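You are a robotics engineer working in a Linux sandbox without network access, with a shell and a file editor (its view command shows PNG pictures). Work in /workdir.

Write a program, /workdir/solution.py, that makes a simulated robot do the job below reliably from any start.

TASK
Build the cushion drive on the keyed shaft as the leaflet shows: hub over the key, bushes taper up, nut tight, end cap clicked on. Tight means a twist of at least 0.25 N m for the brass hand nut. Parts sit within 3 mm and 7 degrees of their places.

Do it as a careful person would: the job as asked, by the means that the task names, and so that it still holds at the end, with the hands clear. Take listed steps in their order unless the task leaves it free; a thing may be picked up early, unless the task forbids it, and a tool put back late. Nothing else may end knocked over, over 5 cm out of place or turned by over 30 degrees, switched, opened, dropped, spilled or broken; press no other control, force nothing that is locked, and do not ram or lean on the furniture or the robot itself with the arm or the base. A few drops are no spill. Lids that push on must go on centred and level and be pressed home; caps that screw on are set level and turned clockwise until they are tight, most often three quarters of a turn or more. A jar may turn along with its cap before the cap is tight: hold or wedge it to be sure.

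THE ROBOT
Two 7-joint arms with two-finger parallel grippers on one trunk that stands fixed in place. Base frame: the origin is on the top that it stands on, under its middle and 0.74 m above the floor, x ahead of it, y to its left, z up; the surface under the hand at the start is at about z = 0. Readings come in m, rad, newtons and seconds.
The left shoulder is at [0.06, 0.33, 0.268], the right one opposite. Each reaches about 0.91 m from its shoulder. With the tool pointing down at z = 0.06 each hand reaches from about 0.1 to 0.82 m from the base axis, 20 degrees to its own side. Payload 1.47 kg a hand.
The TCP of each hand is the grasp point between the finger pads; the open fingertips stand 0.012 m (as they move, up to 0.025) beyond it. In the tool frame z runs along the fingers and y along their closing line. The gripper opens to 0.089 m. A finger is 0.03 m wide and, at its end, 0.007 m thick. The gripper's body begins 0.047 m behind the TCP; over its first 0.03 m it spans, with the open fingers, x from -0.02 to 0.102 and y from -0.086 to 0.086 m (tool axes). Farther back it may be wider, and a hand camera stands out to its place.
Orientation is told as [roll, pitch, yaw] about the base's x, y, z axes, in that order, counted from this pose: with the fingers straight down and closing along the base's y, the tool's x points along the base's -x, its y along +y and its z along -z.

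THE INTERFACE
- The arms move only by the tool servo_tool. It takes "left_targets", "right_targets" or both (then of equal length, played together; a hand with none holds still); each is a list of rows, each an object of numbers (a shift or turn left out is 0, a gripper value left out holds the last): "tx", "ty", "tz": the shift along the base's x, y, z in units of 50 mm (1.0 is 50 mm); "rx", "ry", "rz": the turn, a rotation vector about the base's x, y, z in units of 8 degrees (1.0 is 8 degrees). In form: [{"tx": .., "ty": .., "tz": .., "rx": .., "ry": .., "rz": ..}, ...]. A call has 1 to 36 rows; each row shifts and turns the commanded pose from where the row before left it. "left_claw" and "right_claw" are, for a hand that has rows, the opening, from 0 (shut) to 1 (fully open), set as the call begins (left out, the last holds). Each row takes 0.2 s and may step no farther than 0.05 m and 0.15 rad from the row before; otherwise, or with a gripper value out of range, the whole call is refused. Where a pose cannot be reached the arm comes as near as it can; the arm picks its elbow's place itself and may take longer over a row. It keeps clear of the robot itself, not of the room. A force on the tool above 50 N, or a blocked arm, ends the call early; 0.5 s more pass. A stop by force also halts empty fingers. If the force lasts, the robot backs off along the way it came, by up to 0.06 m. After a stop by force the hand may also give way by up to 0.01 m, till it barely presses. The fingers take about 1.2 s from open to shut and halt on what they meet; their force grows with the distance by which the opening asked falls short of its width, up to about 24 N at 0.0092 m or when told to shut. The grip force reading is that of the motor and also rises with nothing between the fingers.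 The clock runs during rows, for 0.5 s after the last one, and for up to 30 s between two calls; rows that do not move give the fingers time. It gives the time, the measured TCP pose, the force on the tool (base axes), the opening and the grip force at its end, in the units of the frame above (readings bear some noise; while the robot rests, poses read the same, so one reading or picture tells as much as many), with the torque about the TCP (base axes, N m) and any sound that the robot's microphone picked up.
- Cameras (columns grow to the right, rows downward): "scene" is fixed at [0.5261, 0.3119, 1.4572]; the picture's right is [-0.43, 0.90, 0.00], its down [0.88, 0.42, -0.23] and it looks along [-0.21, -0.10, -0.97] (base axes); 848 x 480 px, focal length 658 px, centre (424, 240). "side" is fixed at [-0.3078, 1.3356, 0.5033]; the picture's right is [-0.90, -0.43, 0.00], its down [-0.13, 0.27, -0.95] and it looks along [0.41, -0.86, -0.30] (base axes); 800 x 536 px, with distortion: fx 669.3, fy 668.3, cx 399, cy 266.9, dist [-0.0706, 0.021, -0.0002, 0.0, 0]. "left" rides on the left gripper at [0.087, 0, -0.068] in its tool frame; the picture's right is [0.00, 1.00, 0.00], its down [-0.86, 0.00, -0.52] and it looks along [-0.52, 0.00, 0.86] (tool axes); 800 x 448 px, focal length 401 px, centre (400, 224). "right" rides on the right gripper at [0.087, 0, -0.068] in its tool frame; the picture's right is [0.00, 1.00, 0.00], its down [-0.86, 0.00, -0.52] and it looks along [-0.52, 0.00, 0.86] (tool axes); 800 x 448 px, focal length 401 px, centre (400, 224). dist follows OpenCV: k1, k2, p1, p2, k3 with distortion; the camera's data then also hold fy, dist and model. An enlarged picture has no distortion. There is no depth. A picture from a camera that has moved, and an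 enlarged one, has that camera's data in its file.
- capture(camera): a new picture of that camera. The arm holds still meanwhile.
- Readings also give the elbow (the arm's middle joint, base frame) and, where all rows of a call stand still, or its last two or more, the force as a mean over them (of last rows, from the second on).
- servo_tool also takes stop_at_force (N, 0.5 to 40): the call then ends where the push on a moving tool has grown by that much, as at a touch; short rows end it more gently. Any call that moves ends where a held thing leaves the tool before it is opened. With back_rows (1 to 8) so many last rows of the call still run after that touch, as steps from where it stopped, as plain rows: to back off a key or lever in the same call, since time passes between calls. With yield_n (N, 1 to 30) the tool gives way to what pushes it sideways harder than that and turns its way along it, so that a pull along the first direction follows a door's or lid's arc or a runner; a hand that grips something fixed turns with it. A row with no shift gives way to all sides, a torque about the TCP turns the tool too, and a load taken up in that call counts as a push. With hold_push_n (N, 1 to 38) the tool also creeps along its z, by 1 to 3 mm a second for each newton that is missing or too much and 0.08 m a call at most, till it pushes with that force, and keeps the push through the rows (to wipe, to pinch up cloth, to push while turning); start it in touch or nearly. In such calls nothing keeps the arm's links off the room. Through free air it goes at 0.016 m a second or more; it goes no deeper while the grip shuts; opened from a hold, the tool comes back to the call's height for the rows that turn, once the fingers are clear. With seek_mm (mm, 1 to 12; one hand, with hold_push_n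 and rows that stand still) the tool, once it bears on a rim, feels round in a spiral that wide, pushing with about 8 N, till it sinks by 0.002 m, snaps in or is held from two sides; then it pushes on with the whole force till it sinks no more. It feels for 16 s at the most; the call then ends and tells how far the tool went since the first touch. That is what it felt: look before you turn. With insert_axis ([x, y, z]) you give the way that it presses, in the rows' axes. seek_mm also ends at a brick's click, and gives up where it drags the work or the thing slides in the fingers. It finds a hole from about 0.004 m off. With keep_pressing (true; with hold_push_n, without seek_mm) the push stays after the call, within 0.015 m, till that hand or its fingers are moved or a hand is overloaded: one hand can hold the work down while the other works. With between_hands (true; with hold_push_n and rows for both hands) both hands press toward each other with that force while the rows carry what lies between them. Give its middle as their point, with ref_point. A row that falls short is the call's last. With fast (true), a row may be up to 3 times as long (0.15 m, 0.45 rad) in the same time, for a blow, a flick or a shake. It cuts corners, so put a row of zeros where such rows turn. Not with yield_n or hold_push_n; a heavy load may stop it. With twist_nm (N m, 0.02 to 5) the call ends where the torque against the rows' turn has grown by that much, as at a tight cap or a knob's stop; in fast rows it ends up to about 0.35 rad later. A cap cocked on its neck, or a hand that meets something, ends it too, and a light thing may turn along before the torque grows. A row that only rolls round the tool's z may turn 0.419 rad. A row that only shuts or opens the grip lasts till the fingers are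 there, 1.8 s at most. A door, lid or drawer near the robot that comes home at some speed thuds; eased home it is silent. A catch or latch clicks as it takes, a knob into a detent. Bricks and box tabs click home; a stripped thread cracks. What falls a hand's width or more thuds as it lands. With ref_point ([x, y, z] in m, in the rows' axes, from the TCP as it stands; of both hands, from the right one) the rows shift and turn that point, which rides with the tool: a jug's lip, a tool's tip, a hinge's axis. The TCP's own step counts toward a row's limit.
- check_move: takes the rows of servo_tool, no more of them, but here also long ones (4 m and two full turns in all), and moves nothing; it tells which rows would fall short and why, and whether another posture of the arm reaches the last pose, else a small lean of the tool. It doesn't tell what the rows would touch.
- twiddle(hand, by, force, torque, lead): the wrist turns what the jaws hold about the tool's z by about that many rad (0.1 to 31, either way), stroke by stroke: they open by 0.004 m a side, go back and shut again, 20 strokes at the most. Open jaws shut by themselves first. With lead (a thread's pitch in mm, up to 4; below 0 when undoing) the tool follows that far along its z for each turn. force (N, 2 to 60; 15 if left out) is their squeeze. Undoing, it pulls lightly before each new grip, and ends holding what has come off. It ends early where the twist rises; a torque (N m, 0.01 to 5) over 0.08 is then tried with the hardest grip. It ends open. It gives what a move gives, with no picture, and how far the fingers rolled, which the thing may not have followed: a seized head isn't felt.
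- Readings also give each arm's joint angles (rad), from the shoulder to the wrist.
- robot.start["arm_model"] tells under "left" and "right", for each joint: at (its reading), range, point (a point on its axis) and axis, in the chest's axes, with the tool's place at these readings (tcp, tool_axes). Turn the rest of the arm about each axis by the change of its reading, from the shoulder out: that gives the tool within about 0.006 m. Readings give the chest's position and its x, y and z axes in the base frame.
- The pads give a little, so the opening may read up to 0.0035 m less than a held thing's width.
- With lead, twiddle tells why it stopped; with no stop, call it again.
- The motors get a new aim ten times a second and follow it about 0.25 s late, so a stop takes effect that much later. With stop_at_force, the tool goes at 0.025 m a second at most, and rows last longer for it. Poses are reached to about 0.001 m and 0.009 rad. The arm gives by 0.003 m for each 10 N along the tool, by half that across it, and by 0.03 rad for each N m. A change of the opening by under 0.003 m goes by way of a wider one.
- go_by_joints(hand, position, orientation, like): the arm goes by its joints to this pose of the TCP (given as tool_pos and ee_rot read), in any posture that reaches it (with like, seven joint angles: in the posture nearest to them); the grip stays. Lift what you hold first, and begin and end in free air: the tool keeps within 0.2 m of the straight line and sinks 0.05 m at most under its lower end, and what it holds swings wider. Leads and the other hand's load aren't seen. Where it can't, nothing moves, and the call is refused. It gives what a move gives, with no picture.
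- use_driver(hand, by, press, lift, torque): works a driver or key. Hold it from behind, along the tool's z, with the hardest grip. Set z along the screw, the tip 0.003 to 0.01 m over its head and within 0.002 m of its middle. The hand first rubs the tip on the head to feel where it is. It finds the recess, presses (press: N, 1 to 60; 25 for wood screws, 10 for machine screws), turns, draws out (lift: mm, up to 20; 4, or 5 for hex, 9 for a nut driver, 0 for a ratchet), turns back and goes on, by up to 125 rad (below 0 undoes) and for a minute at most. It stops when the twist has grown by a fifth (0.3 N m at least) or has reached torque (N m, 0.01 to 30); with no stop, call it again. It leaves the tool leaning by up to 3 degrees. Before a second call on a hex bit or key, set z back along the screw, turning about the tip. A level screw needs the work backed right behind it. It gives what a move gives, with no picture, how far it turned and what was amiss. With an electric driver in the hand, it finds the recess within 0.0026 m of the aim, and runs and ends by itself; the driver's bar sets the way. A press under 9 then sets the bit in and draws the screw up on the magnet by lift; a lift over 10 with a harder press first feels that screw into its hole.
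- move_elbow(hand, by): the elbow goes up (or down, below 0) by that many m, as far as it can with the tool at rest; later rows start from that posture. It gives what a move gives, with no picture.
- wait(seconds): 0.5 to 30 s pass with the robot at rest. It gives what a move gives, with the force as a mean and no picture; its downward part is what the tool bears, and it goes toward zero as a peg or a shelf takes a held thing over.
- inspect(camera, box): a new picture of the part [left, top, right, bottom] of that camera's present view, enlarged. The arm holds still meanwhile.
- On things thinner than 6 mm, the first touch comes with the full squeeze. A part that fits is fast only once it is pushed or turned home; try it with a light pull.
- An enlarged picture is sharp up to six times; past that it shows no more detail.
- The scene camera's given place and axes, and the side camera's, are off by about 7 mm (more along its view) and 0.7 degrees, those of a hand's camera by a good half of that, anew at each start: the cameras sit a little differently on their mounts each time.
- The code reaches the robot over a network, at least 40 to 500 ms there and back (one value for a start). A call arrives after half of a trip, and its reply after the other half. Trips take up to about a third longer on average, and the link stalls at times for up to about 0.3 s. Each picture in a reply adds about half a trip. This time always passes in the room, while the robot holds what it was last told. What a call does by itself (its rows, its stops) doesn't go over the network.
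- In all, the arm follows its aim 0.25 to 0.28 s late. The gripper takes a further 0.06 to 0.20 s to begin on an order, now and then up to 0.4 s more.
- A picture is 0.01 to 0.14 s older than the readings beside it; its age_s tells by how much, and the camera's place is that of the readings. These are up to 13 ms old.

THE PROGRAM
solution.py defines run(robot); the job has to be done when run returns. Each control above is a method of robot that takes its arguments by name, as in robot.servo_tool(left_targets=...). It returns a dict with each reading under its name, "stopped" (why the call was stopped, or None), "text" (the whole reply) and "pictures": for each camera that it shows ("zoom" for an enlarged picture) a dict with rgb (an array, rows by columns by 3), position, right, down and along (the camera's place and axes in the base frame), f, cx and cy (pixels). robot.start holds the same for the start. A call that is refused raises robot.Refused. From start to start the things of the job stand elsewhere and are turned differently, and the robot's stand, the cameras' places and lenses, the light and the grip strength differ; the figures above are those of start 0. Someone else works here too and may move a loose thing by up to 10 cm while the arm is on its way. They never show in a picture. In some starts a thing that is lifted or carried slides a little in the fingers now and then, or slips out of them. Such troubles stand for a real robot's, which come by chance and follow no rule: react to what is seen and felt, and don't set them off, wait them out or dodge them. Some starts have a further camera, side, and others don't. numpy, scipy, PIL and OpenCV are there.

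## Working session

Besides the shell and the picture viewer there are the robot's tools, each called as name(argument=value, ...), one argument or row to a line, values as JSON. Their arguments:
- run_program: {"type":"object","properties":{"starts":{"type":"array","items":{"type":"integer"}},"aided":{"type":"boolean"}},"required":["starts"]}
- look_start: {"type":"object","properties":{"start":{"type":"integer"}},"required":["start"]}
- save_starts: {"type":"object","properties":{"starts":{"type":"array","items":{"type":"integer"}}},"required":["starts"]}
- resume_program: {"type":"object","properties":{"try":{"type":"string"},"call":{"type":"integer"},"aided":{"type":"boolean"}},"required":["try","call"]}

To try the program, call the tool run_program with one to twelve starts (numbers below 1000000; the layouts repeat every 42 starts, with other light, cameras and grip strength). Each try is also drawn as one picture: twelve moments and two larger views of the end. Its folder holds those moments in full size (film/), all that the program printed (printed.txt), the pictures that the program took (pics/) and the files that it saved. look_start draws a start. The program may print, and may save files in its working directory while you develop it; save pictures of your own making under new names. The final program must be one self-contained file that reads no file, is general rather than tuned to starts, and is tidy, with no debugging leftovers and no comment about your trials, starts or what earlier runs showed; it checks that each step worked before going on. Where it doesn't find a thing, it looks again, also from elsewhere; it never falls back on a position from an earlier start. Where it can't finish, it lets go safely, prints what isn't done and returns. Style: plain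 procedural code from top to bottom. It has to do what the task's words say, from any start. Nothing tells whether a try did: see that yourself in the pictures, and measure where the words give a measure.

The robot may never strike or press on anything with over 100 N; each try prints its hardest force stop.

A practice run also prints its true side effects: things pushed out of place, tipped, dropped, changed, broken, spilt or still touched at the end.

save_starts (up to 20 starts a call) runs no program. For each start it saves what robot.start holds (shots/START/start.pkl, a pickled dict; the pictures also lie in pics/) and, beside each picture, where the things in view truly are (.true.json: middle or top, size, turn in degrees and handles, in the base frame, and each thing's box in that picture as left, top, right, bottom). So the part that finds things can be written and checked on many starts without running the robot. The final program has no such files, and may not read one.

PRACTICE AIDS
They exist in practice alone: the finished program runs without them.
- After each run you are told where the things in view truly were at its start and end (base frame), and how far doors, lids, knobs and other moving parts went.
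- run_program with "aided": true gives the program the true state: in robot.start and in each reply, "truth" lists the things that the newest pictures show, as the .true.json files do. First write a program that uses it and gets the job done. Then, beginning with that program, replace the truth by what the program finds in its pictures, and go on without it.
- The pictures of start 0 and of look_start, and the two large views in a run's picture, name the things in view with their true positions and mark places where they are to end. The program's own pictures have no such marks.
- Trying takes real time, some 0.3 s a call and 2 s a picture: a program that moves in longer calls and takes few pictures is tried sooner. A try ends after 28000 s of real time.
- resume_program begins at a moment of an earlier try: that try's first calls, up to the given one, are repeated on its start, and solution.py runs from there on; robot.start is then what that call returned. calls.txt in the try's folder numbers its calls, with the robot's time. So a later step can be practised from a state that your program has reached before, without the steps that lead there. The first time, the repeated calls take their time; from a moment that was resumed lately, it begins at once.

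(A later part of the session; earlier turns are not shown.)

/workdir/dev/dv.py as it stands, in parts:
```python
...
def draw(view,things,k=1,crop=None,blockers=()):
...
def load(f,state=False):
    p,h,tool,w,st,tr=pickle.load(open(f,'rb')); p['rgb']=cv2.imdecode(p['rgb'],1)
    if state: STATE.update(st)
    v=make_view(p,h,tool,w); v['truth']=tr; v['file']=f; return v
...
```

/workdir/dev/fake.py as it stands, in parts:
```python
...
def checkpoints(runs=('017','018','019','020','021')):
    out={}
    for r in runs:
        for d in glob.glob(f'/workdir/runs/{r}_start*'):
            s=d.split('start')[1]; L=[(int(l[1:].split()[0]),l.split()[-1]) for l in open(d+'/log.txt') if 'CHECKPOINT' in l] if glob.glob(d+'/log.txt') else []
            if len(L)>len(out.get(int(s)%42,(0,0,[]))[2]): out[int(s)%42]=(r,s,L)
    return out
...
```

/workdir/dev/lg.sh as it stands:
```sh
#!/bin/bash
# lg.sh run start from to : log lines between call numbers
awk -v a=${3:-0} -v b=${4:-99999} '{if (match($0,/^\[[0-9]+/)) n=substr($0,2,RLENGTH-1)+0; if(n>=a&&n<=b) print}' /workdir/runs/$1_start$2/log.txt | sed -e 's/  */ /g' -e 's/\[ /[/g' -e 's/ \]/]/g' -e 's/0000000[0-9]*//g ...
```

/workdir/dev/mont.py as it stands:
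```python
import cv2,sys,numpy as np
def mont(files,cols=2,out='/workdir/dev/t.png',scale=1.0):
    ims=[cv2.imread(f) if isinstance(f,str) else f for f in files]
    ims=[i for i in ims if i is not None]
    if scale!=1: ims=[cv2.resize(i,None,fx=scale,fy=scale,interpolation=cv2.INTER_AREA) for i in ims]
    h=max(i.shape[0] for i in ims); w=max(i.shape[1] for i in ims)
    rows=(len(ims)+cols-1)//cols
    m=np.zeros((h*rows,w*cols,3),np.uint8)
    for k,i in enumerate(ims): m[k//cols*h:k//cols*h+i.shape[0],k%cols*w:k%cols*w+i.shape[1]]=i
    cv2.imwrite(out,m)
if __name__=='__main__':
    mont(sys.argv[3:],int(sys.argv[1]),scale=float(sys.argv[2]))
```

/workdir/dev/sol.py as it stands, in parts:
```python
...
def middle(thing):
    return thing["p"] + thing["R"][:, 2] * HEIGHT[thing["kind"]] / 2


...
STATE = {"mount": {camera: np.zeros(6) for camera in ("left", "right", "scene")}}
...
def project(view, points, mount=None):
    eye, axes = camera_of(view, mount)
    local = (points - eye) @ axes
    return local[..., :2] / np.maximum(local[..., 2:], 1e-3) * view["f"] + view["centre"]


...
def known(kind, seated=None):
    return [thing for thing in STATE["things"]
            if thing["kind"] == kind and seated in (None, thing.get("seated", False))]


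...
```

View /workdir/runs/029_start117/film.png

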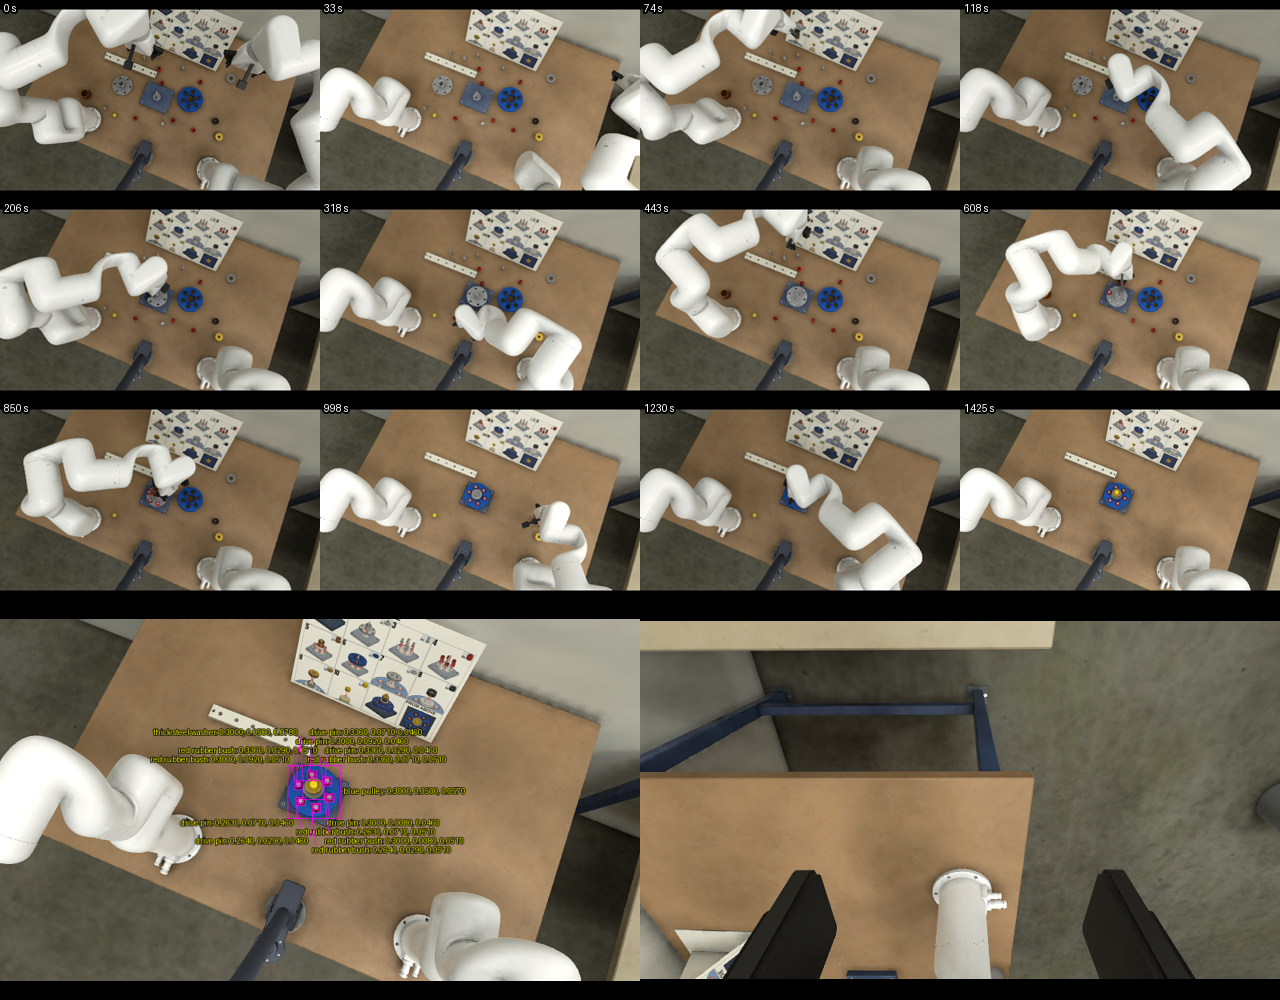

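```bash
cd /workdir/dev; W=220 ./lg.sh 029 120 545 590 | grep -v "^\[[0-9 ]*\] *look" | cut -c1-220; echo; W=200 ./lg.sh 029 116 158 176
```

```text
[545 1073] move right [0.299 0.098 0.21] ok err [-0.9 -0.8 0.6] [2. -1. -0.] F [-0.2 0. 0.4] w 0.054 
[546 1077] gbj right [0.06 -0.77 0.42] ok err [0.1 0.5 -0.2] [2. 2. -4.] F [0.3 0.1 1.2] w 0.054 
[547 1078] move right [0.06 -0.77 0.42] ok err [1.1 -0.9 0.4] [-0. 3. 7.] F [0.3 -0.7 0.3] w 0.0889 {'width': 0.089} 
[548 1081] gbj left [0.398 0.356 0.21] ok err [0.3 -0.3 -0.3] [-4. 2. -3.] F [0.1 0. 0.2] w 0.0882 
[549 1082] move left [0.398 0.356 0.098] ok err [0.4 1.1 0.4] [5. 2. -1.] F [-1.1 0.8 0.1] w 0.0334 {'width': 0.033} 
[551 1083] <inspect_part 0.3s> True cap [378.4 355.2 0.] tilt 0.0 hd -102 yaw -0.0 m 0.65 moved [-0.1 0.3 0.] None
[553 1085] move left [0.381 0.355 0.051] ok err [-0.6 0.6 1.3] [5. 0. -1.] F [-1.4 -0.1 0.2] w 0.0334 {'speed': 0.1} 
[554 1087] move left [0.374 0.355 0.032] ok err [0.2 0. 1.7] [5. 0. -1.] F [0.2 1. 0.] w 0.0334 {'saf': 7} 
[555 1088] move left [0.374 0.355 0.032] ok err [0.1 -0.2 1.5] [6. -2. 3.] F [-0.9 -0.5 -0.8] w 0.0187 {'width': 0} 
[556 1089] move left [0.387 0.356 0.082] ok err [0.1 0.1 -0.2] [5. 0. 4.] F [-0.2 -0.6 -0.5] w 0.0187 {'speed': 0.1} 
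[556 1089] <plan_put 0.1s> lean 20 seat [0.2996 0.1002 0.12]
[557 1095] move left [0.296 0.103 0.176] ok err [0.1 1. 0.6] [4. -5. 4.] F [0.7 0.3 -0.5] w 0.0187 {'speed': 0.15} 
[559 1096] <measure_held 0.2s> False shift(tool) [-3.88 0.1 7.15] turn [-0. 8.8 0.] cap [296.5 105. 137.7] tilt 8.8 hd 138 yaw -49.4 m 0.44 None
[559 1096] <plan_put 0.1s> lean 29 seat [0.2996 0.1002 0.12]
[560 1100] move left [0.304 0.096 0.181] ok err [-0.1 -0. -0.9] [1. -5. 1.] F [-0.6 -0.2 0.2] w 0.0187 {'speed': 0.15} 
[562 1102] <measure_held 0.2s> True shift(tool) [-0.14 -0.05 -0.] turn [-0. -0. 0.1] cap [299.7 100.5 141.7] tilt 0.3 hd -176 yaw -49.7 m 0.47 None
[562 1102] <measure_seat 0.0s> moved [0. 0. 0.]
[563 1103] move left [0.304 0.096 0.17] ok err [0.3 0.2 0.3] [0. -5. 0.] F [-0.4 -1. 0.2] w 0.0187 {'saf': 7} 
[564 1104] move left [0.304 0.096 0.17] ok err [0.6 0.6 0.5] [0. -5. 0.] F [-0.3 0.3 0.1] w 0.0187 {'saf': 7} 
[565 1105] move left [0.303 0.095 0.17] ok err [-0.2 0.4 -0.6] [0. -5. 0.] F [-0.2 0.2 0.2] w 0.0187 {'saf': 7} 
[566 1106] move left [0.304 0.095 0.171] ok err [-0.3 1. 1.] [0. -5. 0.] F [-0.1 0.2 0.3] w 0.0187 {'saf': 7} 
[567 1107] move left [0.304 0.095 0.155] ok err [0.4 -1.5 3.4] [1. -10. -1.] F [0.5 0.6 6.] w 0.0187 {'saf': 8} 
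[567 1107] <insert 0.0s> True off seat [0.8 -1.8 -0.6]
[568 1108] move left [0.305 0.094 0.158] ok err [-1.2 -0.9 0.] [2. -7. 1.] F [-0.7 -0.3 -0.1] w 0.0394 {'width': np.float64(0.039)} 
[569 1110] move left [0.305 0.094 0.233] ok err [0. 1. -0.4] [0. -6. 2.] F [-0.2 1.3 1.] w 0.0394 {'speed': 0.1} 
[572 1114] gbj left [0.301 0.102 0.283] ok err [0.5 -0.1 -0.9] [1. 1. -2.] F [0.2 -0.8 -0.8] w 0.0394 
[573 1115] move left [0.301 0.101 0.283] ok err [-0.6 -0.5 0.4] [0. 0. -2.] F [-0.8 0. -0.3] w 0.0887 {'width': 0.089} 
[576 1121] gbj left [0.298 0.099 0.283] ok err [-0.2 -0. -0.3] [0. 0. -1.] F [-0.3 -0.7 0.1] w 0.0887 
[579 1128] gbj left [0.311 0.117 0.221] ok err [0. -0.2 -0.6] [-1. 3. 1.] F [0.2 0.1 1.3] w 0.0887 
[582 1132] gbj left [0.292 0.108 0.241] ok err [0. -0. -0.3] [-0. -0. 0.] F [0.4 0.2 -0.4] w 0.0887 
[585 1136] gbj left [0.283 0.088 0.221] ok err [0.1 -0.2 -0.4] [2. 1. -2.] F [0.5 -0.2 0.1] w 0.0887 
[587 1137] <sightings_on_things 5.9s> ['cap [325.6 56.1 67.7] tilt 88.7 hd 128 yaw 128.8 m 0.67None', 'cap [316.4 67.2 68.9] tilt 96.9 hd -49 yaw 128.5 m 0.56None']
[587 1137] <find_again 7.3s> ['cap [325.6 56.1 67.7] tilt 88.7 hd 128 yaw 128.8 m 0.67']
[587 1137] <check_seated 8.7s> False cap [299.6 100.1 120.] tilt 0.0 hd 129 yaw -0.0 m 0.15 None
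[587 1137] CHECKPOINT cap
[587 1137] <choose_plan 7.6s> cap left cost 1.92 open 0.033 lean 11 pick [0.3296 0.0509 0.0888] to cap [440. 51.6 9.5] tilt 90.0 hd 90 yaw 90.0 m 0.00
[588 1154] gbj left [0.338 0.04 0.21] ok err [0.3 -0.3 0.1] [-6. 2. -1.] F [-0.8 -0.3 -0.5] w 0.0887 
[589 1156] move left [0.338 0.04 0.157] ok err [-1.8 -0.4 -0.9] [7. -3. -2.] F [-0.4 -1. 0.5] w 0.0335 {'width': 0.033} 

[158 272] look left
[158 272] <inspect_part 0.2s> True pin [439.4 179.3 0.] tilt 0.0 hd 152 yaw 0.0 m 0.60 moved [0. 0.3 -0.] None
[160 273] move left [0.439 0.179 0.065] ok err [-1.2 -0.3 0.9] [3. 3. 1.] F [-0.8 -0.6 0.] w 0.0263 {'speed': 0.1} 
[161 275] move left [0.439 0.179 0.045] ok err [-1.6 0.6 1.6] [3. 3. 1.] F [-0.1 0.1 0.2] w 0.0263 {'saf': 7} 
[162 276] move left [0.441 0.179 0.043] ok err [-1.4 0.7 0.9] [3. 3. 1.] F [-0.3 -0.1 -0.9] w 0.0263 {'saf': 7} 
[163 277] move left [0.441 0.179 0.043] ok err [-1.5 0.6 0.9] [5. -6. 2.] F [-0.1 0.6 0.3] w 0.0 {'width': 0} 
[164 279] move left [0.441 0.179 0.043] ok err [-1.5 0.7 0.9] [5. -6. 2.] F [0.3 -0.2 -0.3] w 0.026 {'width': 0.026} 
[165 280] move left [0.439 0.179 0.115] ok err [-0.4 -0.7 0.4] [5. -7. 2.] F [0.2 -0.2 -1.] w 0.026 {'speed': 0.1} 
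[166 282] move left [0.439 0.179 0.21] ok err [0.9 0.3 1.2] [-2. -1. -0.] F [-0.4 0.6 1.] w 0.026 
[167 283] gbj left [0.443 0.199 0.221] ok err [0. 0.3 -0.1] [-2. -2. -5.] F [0.6 -0.9 -0.6] w 0.026 
[168 284] move left [0.443 0.199 0.221] ok err [0.3 0.2 -0.1] [4. -1. 6.] F [0.2 -0.7 0.5] w 0.0888 {'width': 0.089} 
[170 286] look left
[171 289] gbj left [0.429 0.183 0.241] ok err [-0.1 0.6 0.3] [2. -0. -3.] F [-0.2 -0.1 0.3] w 0.0888 
[173 290] look left
[174 293] gbj left [0.429 0.162 0.221] ok err [0. -0.1 -0.2] [-3. -1. -1.] F [0.1 -0.2 0.5] w 0.0888 
[176 294] look left
[176 294] <find_again 2.5s> ['pin [504.9 62.8 0.] tilt 0.0 hd -179 yaw 0.0 m 0.54', 'pin [506.5 161.3 0.] tilt 0.0 hd -96 yaw 0.0 m 0.48', 'pin [472.7 212.3 10.3] tilt 97.0 hd 46 yaw -134.1 m 0.54']
[176 294] CHECKPOINT pin
[176 294] <choose_plan 1.8s> pin left cost 5.67 open 0.026 lean 57 pick [0.5017 0.2423 0.028] to drive
[176 294] <choose_plan 3.4s> pin left cost 4.71 open 0.026 lean 37 pick [0.4952 0.2355 0.0306] to pin [160. 120. 0.] tilt 0.0 hd 0 yaw 0.0 m 0.00
```

```bash
cd /workdir/dev; cat vm.py tcrop.py; W=220 ./lg.sh 029 120 462 486
```

```text
from dv import *
run,start=sys.argv[1:3]; ns=sys.argv[3:] or [f[-8:-4] for f in sorted(glob.glob(f'/workdir/runs/{run}_start{start}/v*.pkl'))][-6:]
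ims=[]
for n in ns:
    im=load(f'/workdir/runs/{run}_start{start}/v{int(n):04d}.pkl')['rgb'][:,:,::-1].copy(); cv2.putText(im,str(n),(5,25),0,.8,(0,255,0),2); ims.append(im)
mont(ims,2 if len(ims)<5 else 3,scale=.9 if len(ims)<5 else .65)
from dv import *
# tcrop.py kind run start n n n ...  : crops round the believed part
kind,run,start=sys.argv[1:4]; ims=[]
for n in sys.argv[4:]:
    if ':' in n: start,n=n.split(':')
    v=load(f'/workdir/runs/{run}_start{start}/v{int(n):04d}.pkl',True)
    c=known(kind,False) or known(kind)
    if c: last=c[0]
    px=project(v,middle(last)); r=int(np.clip(.03*v['f']/np.linalg.norm(camera_of(v)[0]-middle(last)),30,110))
    im=cv2.resize(draw(v,[last],1,r) if 0 else cv2.getRectSubPix(v['rgb'][:,:,::-1].copy(),(2*r,2*r),tuple(map(float,px))),(300,300),interpolation=cv2.INTER_CUBIC)
    cv2.putText(im,f'{start}:{n}',(5,20),0,.6,(0,255,0),2); ims.append(im)
mont(ims,4,scale=1)
[462 790] gbj right [0.144 -0.205 0.21] ok err [0.6 -0.8 0.2] [4. -1. 3.] F [-0.7 -0.5 0.3] w 0.0719 
[463 791] move right [0.144 -0.205 0.094] ok err [-1.2 2.4 -0.2] [-8. 7. 1.] F [0.3 -0.5 -0.1] w 0.0461 {'width': 0.0458} 
[465 792] look right
[465 792] <inspect_part 0.5s> True spacer [125.2 -233.7 -0.] tilt 0.0 hd -119 yaw -0.0 m 0.49 moved [0.4 0.5 -0.] None
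[467 794] move right [0.131 -0.225 0.051] ok err [-0.1 -0. 0.1] [-5. 6. 1.] F [0.6 -0.2 0.7] w 0.0461 {'speed': 0.1} 
[468 796] move right [0.125 -0.234 0.034] ok err [-0.5 0.7 -0.3] [-4. 4. 1.] F [0.2 2.1 1.] w 0.0461 {'saf': 7} 
[469 797] move right [0.125 -0.234 0.034] ok err [-0.7 0.5 -0.2] [-4. 4. 1.] F [0.6 0.1 0.6] w 0.0319 {'width': 0} 
[470 798] move right [0.136 -0.217 0.08] ok err [1. -0.3 -0.4] [-4. 4. 3.] F [-0.7 0.5 -0.5] w 0.0319 {'speed': 0.1} 
[470 798] <plan_put 0.1s> lean 30 seat [0.2996 0.1002 0.0822]
[471 806] move right [0.3 0.1 0.176] ok err [-0.4 2.1 -0.4] [3. -6. -3.] F [-0.4 0.6 0.] w 0.0319 {'speed': 0.15} 
[473 807] look right
[473 807] <measure_held 0.4s> False shift(tool) [2.69 -0.05 8.96] turn [0.8 28.6 -2.8] spacer [297.5 102.2 133.7] tilt 28.5 hd -10 yaw 107.7 m 0.46 None
[473 807] <plan_put 0.1s> lean 59 seat [0.2996 0.1002 0.0822]
[474 813] move right [0.282 0.099 0.18] ok err [-0.9 1.6 0.1] [4. -4. 0.] F [-0.5 0. -1.2] w 0.0314 {'speed': 0.15} 
[476 814] look right
[476 814] <measure_held 0.3s> False shift(tool) [-0.16 -0.05 -5.34] turn [0.6 -28.7 2.6] spacer [298.8 101.2 145.6] tilt 28.8 hd -177 yaw 119.1 m 0.43 None
[476 814] <plan_put 0.1s> lean 30 seat [0.2996 0.1002 0.0822]
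[477 820] move right [0.3 0.1 0.18] ok err [1.4 0.9 0.] [2. -2. 1.] F [0.3 0.5 -0.4] w 0.0314 {'speed': 0.15} 
[479 821] look right
[479 821] <measure_held 0.4s> True shift(tool) [0.45 -0.12 -0.] turn [-0. -0. 1.2] spacer [300.7 101.4 142.3] tilt 0.8 hd -131 yaw 92.2 m 0.50 None
[479 821] <measure_seat 0.0s> moved [0. 0. 0.]
[480 822] move right [0.3 0.1 0.172] ok err [0.5 1.6 1.] [1. -2. 1.] F [-0.6 0.2 -0.7] w 0.0314 {'speed': 0.05} 
[481 824] move right [0.3 0.1 0.138] ok err [-1.6 0. -0.2] [-0. -4. -0.] F [0. -0.7 -0.5] w 0.0314 {'saf': 7} 
[482 825] move right [0.302 0.1 0.138] ok err [-0.4 -0.3 0.7] [0. -3. -0.] F [-0.9 0.6 0.3] w 0.0314 {'saf': 7} 
[483 826] move right [0.301 0.1 0.137] ok err [-1.3 1. -0.2] [-0. -4. -0.] F [0.4 -0.7 -0.7] w 0.0314 {'saf': 7} 
[484 827] move right [0.301 0.099 0.138] ok err [-1.3 0.3 0.] [1. -2. -0.] F [-0.7 0.3 -0.3] w 0.0314 {'saf': 7} 
[485 828] move right [0.301 0.099 0.117] ok err [-0.7 0.4 1.8] [-0. -4. -2.] F [0.8 -1.8 6.1] w 0.0314 {'saf': 8} 
[485 828] <insert 0.0s> True off seat [0.6 -0.6 -1.2]
[486 830] move right [0.301 0.099 0.119] ok err [-1.2 0.5 -1.] [0. 0. 0.] F [0.1 0.7 -0.2] w 0.0522 {'width': np.float64(0.0518)} 
```

```bash
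cd /workdir/dev; cat > tshowheld.py <<'E'
from dv import *
# tshowheld.py run start kind n... : raw crop + believed pose (before measurement)
run,start,kind=sys.argv[1:4]; ims=[]
for n in sys.argv[4:]:
    v=load(f'/workdir/runs/{run}_start{start}/v{int(n):04d}.pkl',True)
    t=list(STATE['held'].values()) or known(kind); t=t[0]
    px=project(v,middle(t)); r=80
    raw=cv2.resize(cv2.getRectSubPix(v['rgb'][:,:,::-1].copy(),(2*r,2*r),tuple(map(float,np.round(px)-.5))),(320,320),interpolation=cv2.INTER_CUBIC)
    cv2.putText(raw,f'{start}:{n}',(5,20),0,.6,(0,255,0),2)
    ims+=[raw,draw(v,[t],2,r,known('shaft'))]
mont(ims,4,scale=1)
E
python3 tshowheld.py 029 120 cap 473 476 479 559 562 571
```

```text
(no output)
```

View /workdir/dev/t.png

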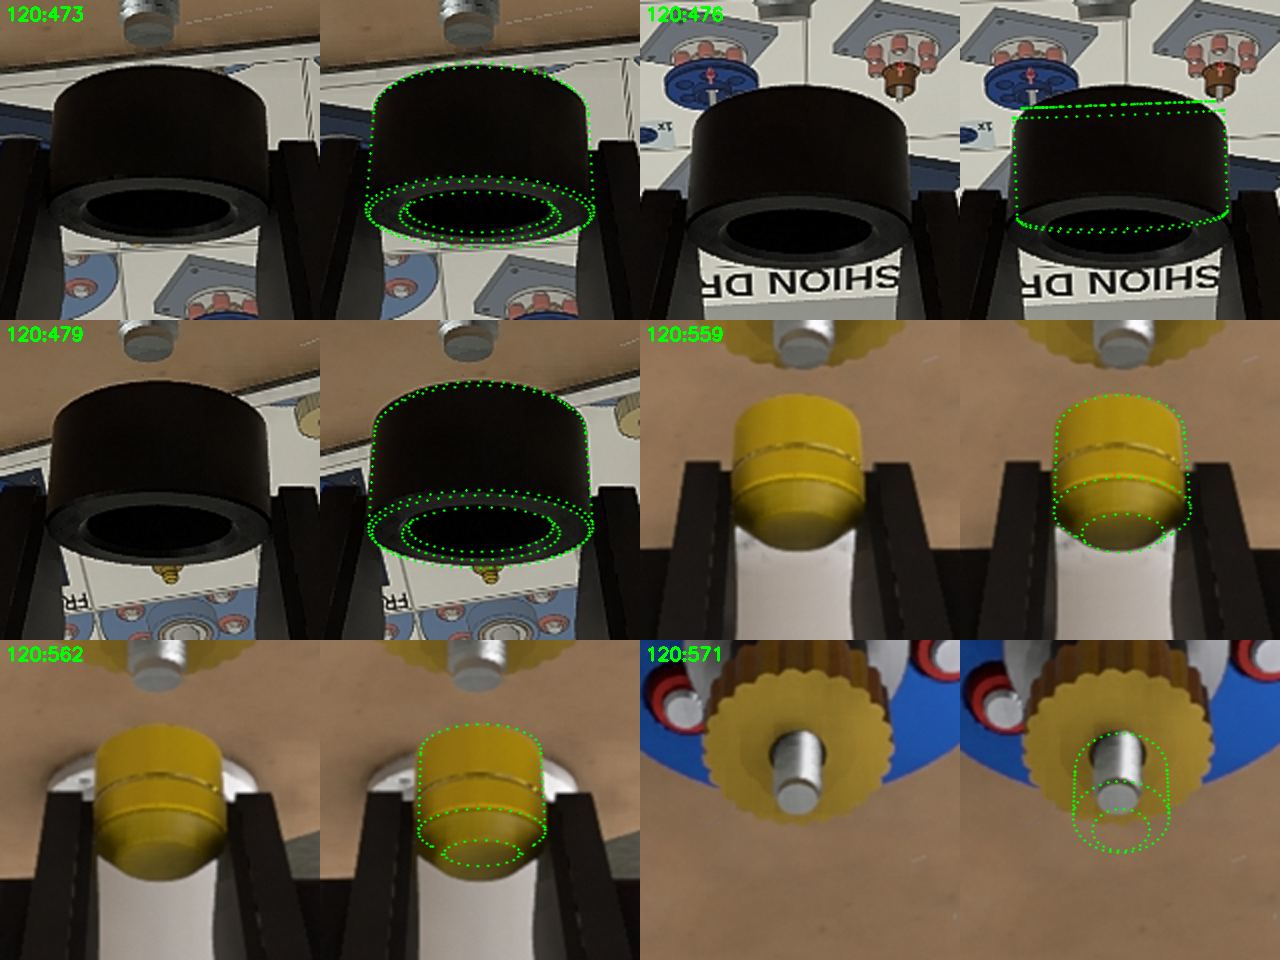

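```bash
cd /workdir/dev; grep -h "<measure_held" /workdir/runs/0{17,18,19,20,21,27,28,29}_start*/log.txt | wc -l;  grep -H "<measure_held" /workdir/runs/0{17,18,19,20,21,27,28,29}_start*/log.txt | grep "> False" | sed -e 's/.*runs\///' -e 's/\/log.txt//' -e 's/  */ /g' -e 's/<measure_held [0-9.]*s> False//' | cut -c1-200; cat theld5.py
```

```text
978
017_start53:[172 338]  shift(tool) [-9.57 0.13 6.99] turn [ 0. -2.3 0. ] pin [348.1 -70.4 47.9] tilt 2.5 hd 174 yaw 0.5 m 0.33 | true off [-10.4 2.3 7.3] tilt 0 yaw -64.0
017_start53:[236 468]  shift(tool) [-2.53 0.02 -8.94] turn [ -0.1 -30.4 -0.3] pin [252.3 -22.9 66.3] tilt 30.6 hd -29 yaw 24.9 m 0.15 | true off [ 2.8 -1.7 -8.6] tilt 0 yaw 119.0
017_start73:[201 390]  shift(tool) [ 8.25 -0.07 8.53] turn [ 0. 29.8 -0.1] pin [322.4 -62.7 47.4] tilt 29.5 hd -30 yaw -63.8 m 0.15 | true off [ 7. -3.9 9.1] tilt 0 yaw -118.0
017_start73:[204 398]  shift(tool) [-8.47 0.11 -8.7 ] turn [ -0. -30.2 -0. ] pin [264. -40.9 68.8] tilt 30.3 hd 90 yaw -123.5 m 0.43 | true off [-0. -0. -0.1] tilt 30 yaw -178.0
017_start73:[252 493]  shift(tool) [-1.3 0.12 3.52] turn [ 0. -5.2 -0. ] pin [268. -67.1 51.9] tilt 5.3 hd -146 yaw 30.0 m 0.25 | true off [-1.6 -1. 0.4] tilt 6 yaw -5.0
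021_start49:[75 138]  shift(tool) [ 0.6 -0.14 7.92] turn [-0.1 -0.5 -0.9] hub [299.1 -49.8 133.3] tilt 0.6 hd -85 yaw -179.1 m 0.33 | true off [-0.1 0.1 -0.5] tilt 1 yaw -86.0
021_start77:[471 849]  shift(tool) [-3.21 0.01 3.46] turn [-0. -7.2 0.1] bush [303. 13.6 81.3] tilt 6.9 hd -104 yaw -15.6 m 0.51 | true off [-0.7 -2.3 1.2] tilt 8 yaw 143.0
027_start90:[408 651]  shift(tool) [-2.08 -0.09 3.77] turn [ 0. -4.7 -0.1] bush [302.1 38.8 80.3] tilt 4.6 hd 104 yaw 30.5 m 0.36 | true off [-0.9 1.3 1.2] tilt 6 yaw 122.0
027_start90:[436 700]  shift(tool) [-2.07 0.05 3.12] turn [ 0.1 -5.7 -0.2] bush [334. 18. 80.7] tilt 5.7 hd 32 yaw 20.0 m 0.48 | true off [1.1 0.4 0.8] tilt 6 yaw 148.0
027_start90:[636 1169]  shift(tool) [ 3.07 -0.03 -3.24] turn [0. 1.3 0. ] cap [300.8 0. 142.4] tilt 1.1 hd 151 yaw -47.9 m 0.44 None
027_start92:[208 423]  shift(tool) [-2.55 0.33 5.79] turn [0. 4.9 0.1] pin [303.3 290.6 50.2] tilt 5.0 hd -92 yaw -14.1 m 0.40 | true off [-0.2 1. 1.1] tilt 5 yaw 153.0
027_start94:[451 765]  shift(tool) [-2.56 -0.11 4.67] turn [ 0. -4.2 -0.1] bush [ 355.9 -168.7 79.4] tilt 4.2 hd 16 yaw 0.4 m 0.47 | true off [1.3 0.5 1.1] tilt 5 yaw 99.0
027_start94:[480 802]  shift(tool) [-3.84 0.21 3.66] turn [ 0. -10.4 0. ] bush [ 305.1 -209.4 81.5] tilt 10.3 hd -73 yaw 12.5 m 0.45 | true off [ 0.4 -1.8 1.2] tilt 10 yaw -31.0
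028_start100:[382 802]  shift(tool) [-0.92 0.15 7.54] turn [-0. 23.5 0. ] bush [340.5 40.4 50.9] tilt 156.3 hd 61 yaw 59.8 m 0.47 | true off [-2.5 -5.1 2.7] tilt 180 yaw 138.0
028_start100:[555 1156]  shift(tool) [ 6.63 0.13 -6.35] turn [174.6 43.6 0.5] bush [340. 276.1 111.5] tilt 179.7 hd 46 yaw 30.8 m 0.33 | true off [-3. -3.1 -6. ] tilt 180 yaw -115.0
028_start100:[558 1164]  shift(tool) [-6.26 0.41 7.77] turn [ 0. 4.9 -0. ] bush [333.1 38.1 39.7] tilt 175.1 hd 13 yaw 1.0 m 0.37 | true off [2. 0.7 1.7] tilt 180 yaw -144.0
028_start100:[972 2104]  shift(tool) [-1.53 0.2 3.99] turn [-0. 10.5 0.1] cap [271.2 88.5 37.7] tilt 80.0 hd -45 yaw -118.0 m 0.42 None
028_start100:[997 2160]  shift(tool) [-2.95 0.1 6.39] turn [ 0. 23.5 -0.3] cap [280.3 80.2 43.5] tilt 156.3 hd 60 yaw 60.3 m 0.64 None
028_start100:[1032 2232]  shift(tool) [-3.15 -0.14 2.63] turn [ 0. 7.4 -0.3] cap [216.7 60.4 41.5] tilt 97.4 hd 0 yaw -87.8 m 0.48 None
028_start100:[1055 2287]  shift(tool) [-2.68 0.05 3.13] turn [ 0. 6.9 -0. ] cap [214.5 59.1 42.8] tilt 96.9 hd 0 yaw -101.9 m 0.48 None
028_start100:[1085 2353]  shift(tool) [-2.31 -0.08 3.15] turn [ 0. 7. -0.1] cap [213.2 59.2 40.4] tilt 97.0 hd 0 yaw -101.4 m 0.44 None
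028_start100:[1114 2417]  shift(tool) [-2.83 -0.12 2.98] turn [-0. 7.2 -0.1] cap [215.5 59.3 42.5] tilt 97.1 hd 0 yaw -102.0 m 0.48 None
028_start100:[1142 2481]  shift(tool) [-2.93 -0.09 3.28] turn [ 0. 7.2 -0.2] cap [214.8 59.4 42.7] tilt 97.1 hd 0 yaw -113.8 m 0.48 None
028_start100:[1170 2543]  shift(tool) [-2.56 -0.07 2.7 ] turn [ 0. 7. -0.2] cap [214. 59.5 42.6] tilt 96.7 hd 0 yaw -112.9 m 0.50 None
028_start100:[1198 2605]  shift(tool) [-3.65 -0.29 3.21] turn [ 0. 6.5 -0.2] cap [216.9 59. 40.9] tilt 96.9 hd 0 yaw -101.5 m 0.47 None
028_start100:[1221 2658]  shift(tool) [-3.24 -0.2 3.26] turn [ 0. 7.7 -0.3] cap [213.8 60.7 42.9] tilt 97.7 hd 0 yaw -102.8 m 0.51 None
028_start100:[1251 2725]  shift(tool) [-1.39 -0.09 4.21] turn [ 0. 17.6 -0.1] cap [215.2 60.4 41.6] tilt 107.4 hd -0 yaw -117.0 m 0.47 None
028_start100:[1280 2787]  shift(tool) [-2.92 -0.22 3.2 ] turn [ 0. 7.4 -0.2] cap [217. 58.2 40.9] tilt 97.6 hd -0 yaw -115.2 m 0.46 None
028_start101:[309 680]  shift(tool) [-2.47 0.6 7.2 ] turn [-0.1 23.3 0.6] bush [159.3 -39.6 47.9] tilt 156.9 hd -89 yaw -90.5 m 0.56 | true off [0.7 4.7 4.8] tilt 179 yaw 144.0
028_start101:[446 943]  shift(tool) [-0.06 -0.16 2.04] turn [ 148.4 -100. -2.6] bush [337.9 70. 102.6] tilt 178.1 hd -8 yaw 34.2 m 0.32 | true off [2.7 0. 1.9] tilt 179 yaw 68.0
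028_start101:[471 1014]  shift(tool) [-8.38 -0.06 5.11] turn [ 0. 9.6 -0.1] bush [159.7 21.1 47.1] tilt 99.7 hd -90 yaw 173.9 m 0.36 | true off [ 0.3 10.3 0.6] tilt 90 yaw 0.0
028_start101:[474 1023]  shift(tool) [ 7.95 -0.07 1.19] turn [ 0. 13.2 0. ] bush [155.9 21.5 59.8] tilt 166.4 hd 164 yaw -137.1 m 0.47 | true off [ 5.5 -1.2 4.4] tilt 171 yaw 81.0
028_start101:[543 1156]  shift(tool) [-0.72 0.16 2.77] turn [-179.2 -11.9 6.2] bush [261.5 71.8 101.2] tilt 176.0 hd 0 yaw -3.9 m 0.31 | true off [2.7 0.2 3.3] tilt 180 yaw 95.0
028_start101:[665 1441]  shift(tool) [-0.14 0.22 4.3 ] turn [-0. -0.7 -0. ] washer [300. 50. 137.9] tilt 0.6 hd -180 yaw 53.7 m 0.48 | true off [ 0.1 -0. 1.1] tilt 0 yaw -128.0
028_start101:[865 1966]  shift(tool) [-2.13 0.44 5.42] turn [-0. 19.1 0.1] cap [159.1 33.1 36.5] tilt 70.7 hd -90 yaw -75.9 m 0.43 None
028_start101:[895 2024]  shift(tool) [-3.18 0.34 -2.6 ] turn [0. 9.9 0. ] cap [301.1 50.8 144.3] tilt 10.1 hd 16 yaw 11.3 m 0.32 None
028_start102:[859 1602]  shift(tool) [-3.87 -0.23 4.56] turn [ 0. 10.5 -0.5] cap [158.5 22. 41.4] tilt 100.4 hd -90 yaw -178.8 m 0.51 None
028_start102:[889 1653]  shift(tool) [-7.12 0.09 -8.29] turn [-0. 27.5 -0. ] cap [298. 49.5 150.8] tilt 27.9 hd -135 yaw -20.6 m 0.29 None
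028_start102:[916 1712]  shift(tool) [-0.95 -0.38 6.56] turn [ 0.1 21.6 -0.3] cap [358.9 463.8 40. ] tilt 111.6 hd -90 yaw -162.7 m 0.46 None
028_start102:[947 1792]  shift(tool) [-3.29 0.06 5.27] turn [-0. 9. 0.] cap [361.1 458.9 41.1] tilt 98.8 hd 135 yaw -136.4 m 0.45 None
028_start102:[984 1858]  shift(tool) [-0.44 -0.01 2.22] turn [-0. -6.1 0.2] cap [300.1 48.8 141.9] tilt 6.0 hd 136 yaw -44.9 m 0.23 None
028_start102:[987 1862]  shift(tool) [ 6.22 0.02 -1.86] turn [-0.1 26.7 0.2] cap [288.7 55. 145. ] tilt 26.8 hd -31 yaw -30.4 m 0.39 None
028_start102:[1069 2082]  shift(tool) [-4.5 -0.05 5.09] turn [ 0. 10.9 -0.3] cap [159.3 21.6 42.2] tilt 101.3 hd -90 yaw 173.2 m 0.53 None
028_start102:[1096 2141]  shift(tool) [-4.66 -0.18 4.75] turn [ 0. 10. -0.4] cap [160.3 21.5 41.9] tilt 100.0 hd -90 yaw 173.5 m 0.53 None
028_start102:[1125 2206]  shift(tool) [-4.56 -0.1 4.52] turn [ 0. 10.7 -0.5] cap [161.1 21.5 42.2] tilt 100.9 hd -89 yaw 174.0 m 0.56 None
028_start108:[283 588]  shift(tool) [-0.17 -0.32 11.03] turn [-0. -1.6 -0. ] pin [263.9 273.6 45.1] tilt 1.8 hd 7 yaw -60.5 m 0.42 | true off [-0.5 -0.7 0.2] tilt 1 yaw -147.0
028_start108:[329 687]  shift(tool) [-3.23 0.39 5. ] turn [-0. 9.7 0.2] bush [300.3 -61. 48.1] tilt 170.3 hd -74 yaw -75.1 m 0.51 | true off [-0.8 2.7 5.3] tilt 180 yaw -109.0
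028_start108:[363 761]  shift(tool) [-2.08 -0.2 2.56] turn [ 0. 22.4 -0.2] bush [246.3 114.4 38.8] tilt 67.4 hd 0 yaw -74.2 m 0.33 | true off [ 3. -0.4 4.2] tilt 91 yaw 90.0
028_start108:[413 848]  shift(tool) [ 0.27 -0.06 1.82] turn [-178.7 -19.1 3.3] bush [336.5 270.2 102.5] tilt 178.0 hd 37 yaw 38.9 m 0.33 | true off [1.2 0.6 2. ] tilt 180 yaw -180.0
028_start108:[434 916]  shift(tool) [-0.01 0.27 5.47] turn [-0. 22.6 0.2] bush [244. 94.7 43.8] tilt 112.4 hd 135 yaw 49.8 m 0.36 | true off [ 1.9 -1.6 4.2] tilt 90 yaw 45.0
028_start108:[556 1158]  shift(tool) [ 5.37 -0.02 -4.59] turn [-178.2 24.7 -0.4] bush [267.7 267.9 109.7] tilt 179.6 hd 121 yaw -52.0 m 0.24 | true off [-1.7 3. -4.2] tilt 180 yaw 112.0
028_start108:[617 1270]  shift(tool) [ 6.17 -0.1 -6.04] turn [ 27.6 176.4 0.4] bush [261.5 278.1 110.8] tilt 178.8 hd -65 yaw 39.1 m 0.27 | true off [ 2.4 -3.9 -5.3] tilt 180 yaw 151.0
028_start108:[620 1278]  shift(tool) [-6.69 0.07 8.63] turn [-0. 7. 0.] bush [240. 72.1 40.1] tilt 173.1 hd 90 yaw 9.0 m 0.32 | true off [0. 1.6 3.3] tilt 178 yaw 121.0
028_start108:[644 1346]  shift(tool) [-0.19 0.42 4.99] turn [-0. 22.7 0.1] bush [244.6 95.3 43.2] tilt 113.0 hd 135 yaw 49.8 m 0.34 | true off [ 2.2 -2.2 3.9] tilt 90 yaw 45.0
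028_start108:[674 1427]  shift(tool) [-0.16 0.14 1.84] turn [-178. 26.3 -0.6] bush [264.8 272. 103.7] tilt 179.3 hd 129 yaw -51.6 m 0.28 | true off [ 1.2 -1.1 1.8] tilt 180 yaw 83.0
028_start108:[703 1512]  shift(tool) [-0.56 -0.11 5.79] turn [ 0. 22.8 -0.1] bush [244.2 75.6 43.4] tilt 112.8 hd 136 yaw 63.0 m 0.37 | true off [ 2.7 -2.4 4.7] tilt 90 yaw 44.0
028_start108:[730 1569]  shift(tool) [0.06 0.18 1.79] turn [ -31.9 -174.2 0.9] bush [265.2 273.1 102.4] tilt 177.2 hd 122 yaw 40.4 m 0.31 | true off [-0.9 1.5 2.1] tilt 179 yaw 119.0
028_start108:[753 1641]  shift(tool) [ 5.55 0.23 -1.56] turn [-0. 22.4 0.1] bush [250. 88.4 47.2] tilt 112.2 hd 135 yaw 49.5 m 0.35 | true off [-3.1 3.7 0.8] tilt 90 yaw 45.0
028_start108:[781 1700]  shift(tool) [ 5.26 -0.27 -5.34] turn [ 32.1 176.2 0.3] bush [262.1 277.5 110.2] tilt 179.1 hd -60 yaw 40.5 m 0.27 | true off [ 1.8 -3.4 -4.7] tilt 180 yaw 140.0
028_start108:[784 1708]  shift(tool) [-5.05 0.09 7.06] turn [-0. 4.7 0. ] bush [240.2 73.5 42.1] tilt 175.3 hd 88 yaw 10.4 m 0.31 | true off [-0.3 1.7 2.4] tilt 179 yaw 110.0
028_start108:[807 1775]  shift(tool) [-0.75 -0.01 6.84] turn [-0. 23.1 0. ] bush [244. 95. 43.7] tilt 113.2 hd 135 yaw 50.0 m 0.36 | true off [ 2.9 -2.8 5.5] tilt 90 yaw 45.0
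028_start108:[835 1852]  shift(tool) [ 5.46 0.13 -4.79] turn [-178.2 25. -0.5] bush [268.8 267.3 109.5] tilt 179.2 hd 112 yaw -51.7 m 0.27 | true off [-1.7 2.6 -5. ] tilt 179 yaw 78.0
028_start108:[904 1976]  shift(tool) [ 5.57 0.04 -5.08] turn [ 29.6 176.5 0.2] bush [261.4 277.6 110.6] tilt 179.0 hd -49 yaw 39.7 m 0.26 | true off [ 1.5 -3.5 -5.1] tilt 180 yaw 118.0
028_start108:[907 1985]  shift(tool) [-5.58 -0.37 7.15] turn [-0. 5.8 0. ] bush [240.2 73.4 41.8] tilt 174.2 hd 91 yaw 9.7 m 0.30 | true off [-0.1 1.6 2.7] tilt 179 yaw 88.0
028_start108:[930 2055]  shift(tool) [0.53 0.28 5.13] turn [-0. 22.3 0.1] bush [244. 94.6 43.7] tilt 112.5 hd 135 yaw 50.2 m 0.33 | true off [ 1.9 -1.5 4.3] tilt 90 yaw 46.0
028_start108:[1138 2470]  shift(tool) [-0.76 -0.04 1.17] turn [ 0. 8.9 -0.2] nut [326.7 53.8 51. ] tilt 81.4 hd 135 yaw 49.1 m 0.37 None
028_start108:[1316 2950]  shift(tool) [-2.82 0.25 3.95] turn [-0. 9.9 0.1] cap [230.6 109.7 39.3] tilt 80.2 hd -45 yaw 45.9 m 0.44 None
028_start109:[406 788]  shift(tool) [2.8 0.19 7.73] turn [ -0.6 -30.2 -2.1] bush [159.6 27.6 37.1] tilt 120.4 hd -88 yaw 89.6 m 0.42 | true off [ 0.1 -1.5 2.3] tilt 90 yaw -86.0
028_start109:[429 827]  shift(tool) [-1.73 0.05 4.85] turn [-0. 11.8 0.2] bush [334.3 -29.9 81.5] tilt 11.6 hd -149 yaw -150.0 m 0.44 | true off [3.5 2. 0.2] tilt 90 yaw -150.0
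028_start109:[500 1048]  shift(tool) [ 3.22 -0.27 -2.75] turn [-138.1 -114.6 0.9] bush [301.4 -3.7 108. ] tilt 179.2 hd 51 yaw 20.2 m 0.29 | true off [-0.5 -1.4 -2.5] tilt 180 yaw 39.0
028_start109:[503 1053]  shift(tool) [-2.64 -0.37 4.57] turn [-0. 3.7 0.1] bush [317.6 97.1 45.1] tilt 176.3 hd 73 yaw 35.1 m 0.36 | true off [1.2 1.3 2.4] tilt 179 yaw 54.0
028_start109:[526 1122]  shift(tool) [0.28 0.44 5.26] turn [-0.1 22.6 0.3] bush [160.1 11.9 44.1] tilt 112.5 hd 90 yaw -169.5 m 0.34 | true off [-0.1 -2.6 4.9] tilt 90 yaw 180.0
028_start109:[648 1326]  shift(tool) [ 4.24 -0.45 -4.56] turn [ 136.2 -117.6 -0.1] bush [262.2 -22.8 109.7] tilt 179.9 hd 119 yaw -19.2 m 0.28 | true off [ 1.9 -2.2 -4.2] tilt 180 yaw -9.0
028_start109:[651 1331]  shift(tool) [-4.6 0.21 6.5 ] turn [-0. 5. 0.] bush [163.4 -23.3 40.4] tilt 175.0 hd 135 yaw -4.0 m 0.33 | true off [-0.8 1.6 2. ] tilt 180 yaw 9.0
028_start109:[677 1388]  shift(tool) [-6.83 0.21 9.23] turn [ 0.1 14.1 -0.4] bush [163. -15.2 31. ] tilt 76.0 hd -135 yaw 126.3 m 0.45 | true off [ 3.2 3.5 10.5] tilt 90 yaw -45.0
028_start109:[1034 2114]  shift(tool) [-2.51 -0.4 7.35] turn [ 0.1 22.5 -0.3] cap [242.2 99.6 40.5] tilt 112.5 hd -180 yaw 113.8 m 0.46 None
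028_start109:[1061 2173]  shift(tool) [-2.66 -0.2 8.29] turn [ 0. 22.7 -0.1] cap [281.4 101.1 39.6] tilt 112.5 hd -180 yaw 106.8 m 0.45 None
028_start136:[386 950]  shift(tool) [-1.78 0.41 6.06] turn [-0. 11.5 0.4] bush [341.2 81.2 49.2] tilt 168.4 hd 62 yaw 59.9 m 0.51 | true off [-2.2 -4.1 6.1] tilt 180 yaw -89.0
028_start136:[498 1158]  shift(tool) [ 5.12 -0.03 -4.88] turn [-159. 84.1 -0.2] bush [ 351.7 -209.4 109.7] tilt 180.0 hd 68 yaw -32.3 m 0.31 | true off [-1.7 2.4 -4.2] tilt 180 yaw -115.0
028_start136:[568 1266]  shift(tool) [ 6.3 -0.12 -5.85] turn [-26.8 177.3 -0.1] bush [ 352.2 -210.7 110.8] tilt 179.3 hd 105 yaw 21.4 m 0.33 | true off [-2.2 3.6 -5.3] tilt 179 yaw -109.0
028_start136:[697 1513]  shift(tool) [ 5.42 -0.06 -5.4 ] turn [-144.4 107.3 -0.3] bush [ 271.8 -186.4 109. ] tilt 179.6 hd -13 yaw 21.7 m 0.29 | true off [ 3.1 -0.6 -5.5] tilt 180 yaw -102.0
028_start136:[700 1524]  shift(tool) [-5.38 0.13 6.86] turn [ 0. 4.8 -0. ] bush [ 402.1 -305.4 41.8] tilt 175.2 hd 104 yaw -38.2 m 0.38 | true off [-0.9 2.6 1.7] tilt 180 yaw -162.0
028_start136:[971 2225]  shift(tool) [-3.46 0.25 2.57] turn [-0. 18.5 0.2] cap [210.9 -89.2 39.7] tilt 71.5 hd 45 yaw 119.8 m 0.38 None
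028_start136:[1004 2285]  shift(tool) [ 6.03 -0.16 4.46] turn [ 0. -4.3 0. ] cap [ 317.6 -183. 137.3] tilt 4.5 hd -107 yaw -30.3 m 0.29 None
029_start120:[473 807]  shift(tool) [ 2.69 -0.05 8.96] turn [ 0.8 28.6 -2.8] spacer [297.5 102.2 133.7] tilt 28.5 hd -10 yaw 107.7 m 0.46 None
029_start120:[476 814]  shift(tool) [-0.16 -0.05 -5.34] turn [ 0.6 -28.7 2.6] spacer [298.8 101.2 145.6] tilt 28.8 hd -177 yaw 119.1 m 0.43 None
029_start120:[559 1096]  shift(tool) [-3.88 0.1 7.15] turn [-0. 8.8 0. ] cap [296.5 105. 137.7] tilt 8.8 hd 138 yaw -49.4 m 0.44 None
from dv import *
rows=pickle.load(open('grips.pkl','rb'))
def merits(view,part):
    axes, pivot, blockers = view["tool"][1], middle(part), known("shaft")
    still = refine([view], part, np.array([0.001, 0.0003, 0, 0, 0, 0.02]), blockers, axes, (4, 3, 2, 1.5, 1))
    slid = [{**part, "p": pivot + rotation @ (part["p"] - pivot), "R": rotation @ part["R"]} for rotation in turn(grid(0.52, 0.087, [axes[:, 1]]))]
    slid += [flipped(part)]
    slid = [sweep([view], pose, grid(0.009, 0.00075, axes.T[::2]), blockers) for pose in slid]
    slid = [refine([view], pose, np.array([0.002, 0.0003, 0.002, 0.003, 0.05, 0.02]), blockers, axes)
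            for pose in sorted(slid, key=lambda pose: -np.nansum(match([view], pose, blockers)))[:3]]
    b=max(slid,key=lambda p:merit([view],p,blockers))
    return merit([view],still,blockers),merit([view],b,blockers),np.degrees(turn_between(part['R'],b['R'])@axes)[1],abs(unit(camera_of(view)[0]-pivot)@part['R'][:,2])
for r in sorted(rows,key=lambda r:r[:2]):
    if r[0] in('bush','cap','nut') and r[5]!=999 and (abs(r[5])>2 or r[1] in(-120,60)):
        v=load(glob.glob('/workdir/runs/*'+r[7].strip('/'))[0]+f'/v{r[8]:04d}.pkl',True); part=STATE['held'][v['hand']]
        t=[x for x in v['truth'] or [] if NAME.get(x['name'])==r[0]]; t=min(t,key=lambda x:np.linalg.norm(x['centre']-middle(part)),default=None)
        a=merits(v,part)
        print(r[0],r[1],r[7][-3:],r[8],'was',r[5],'| still %.2f slid %.2f turn %.0f cos %.2f'%a,'| true',t and round(t['tilt']-tilt(part)),'<<<' if a[1]-.06>a[0] else '')
```

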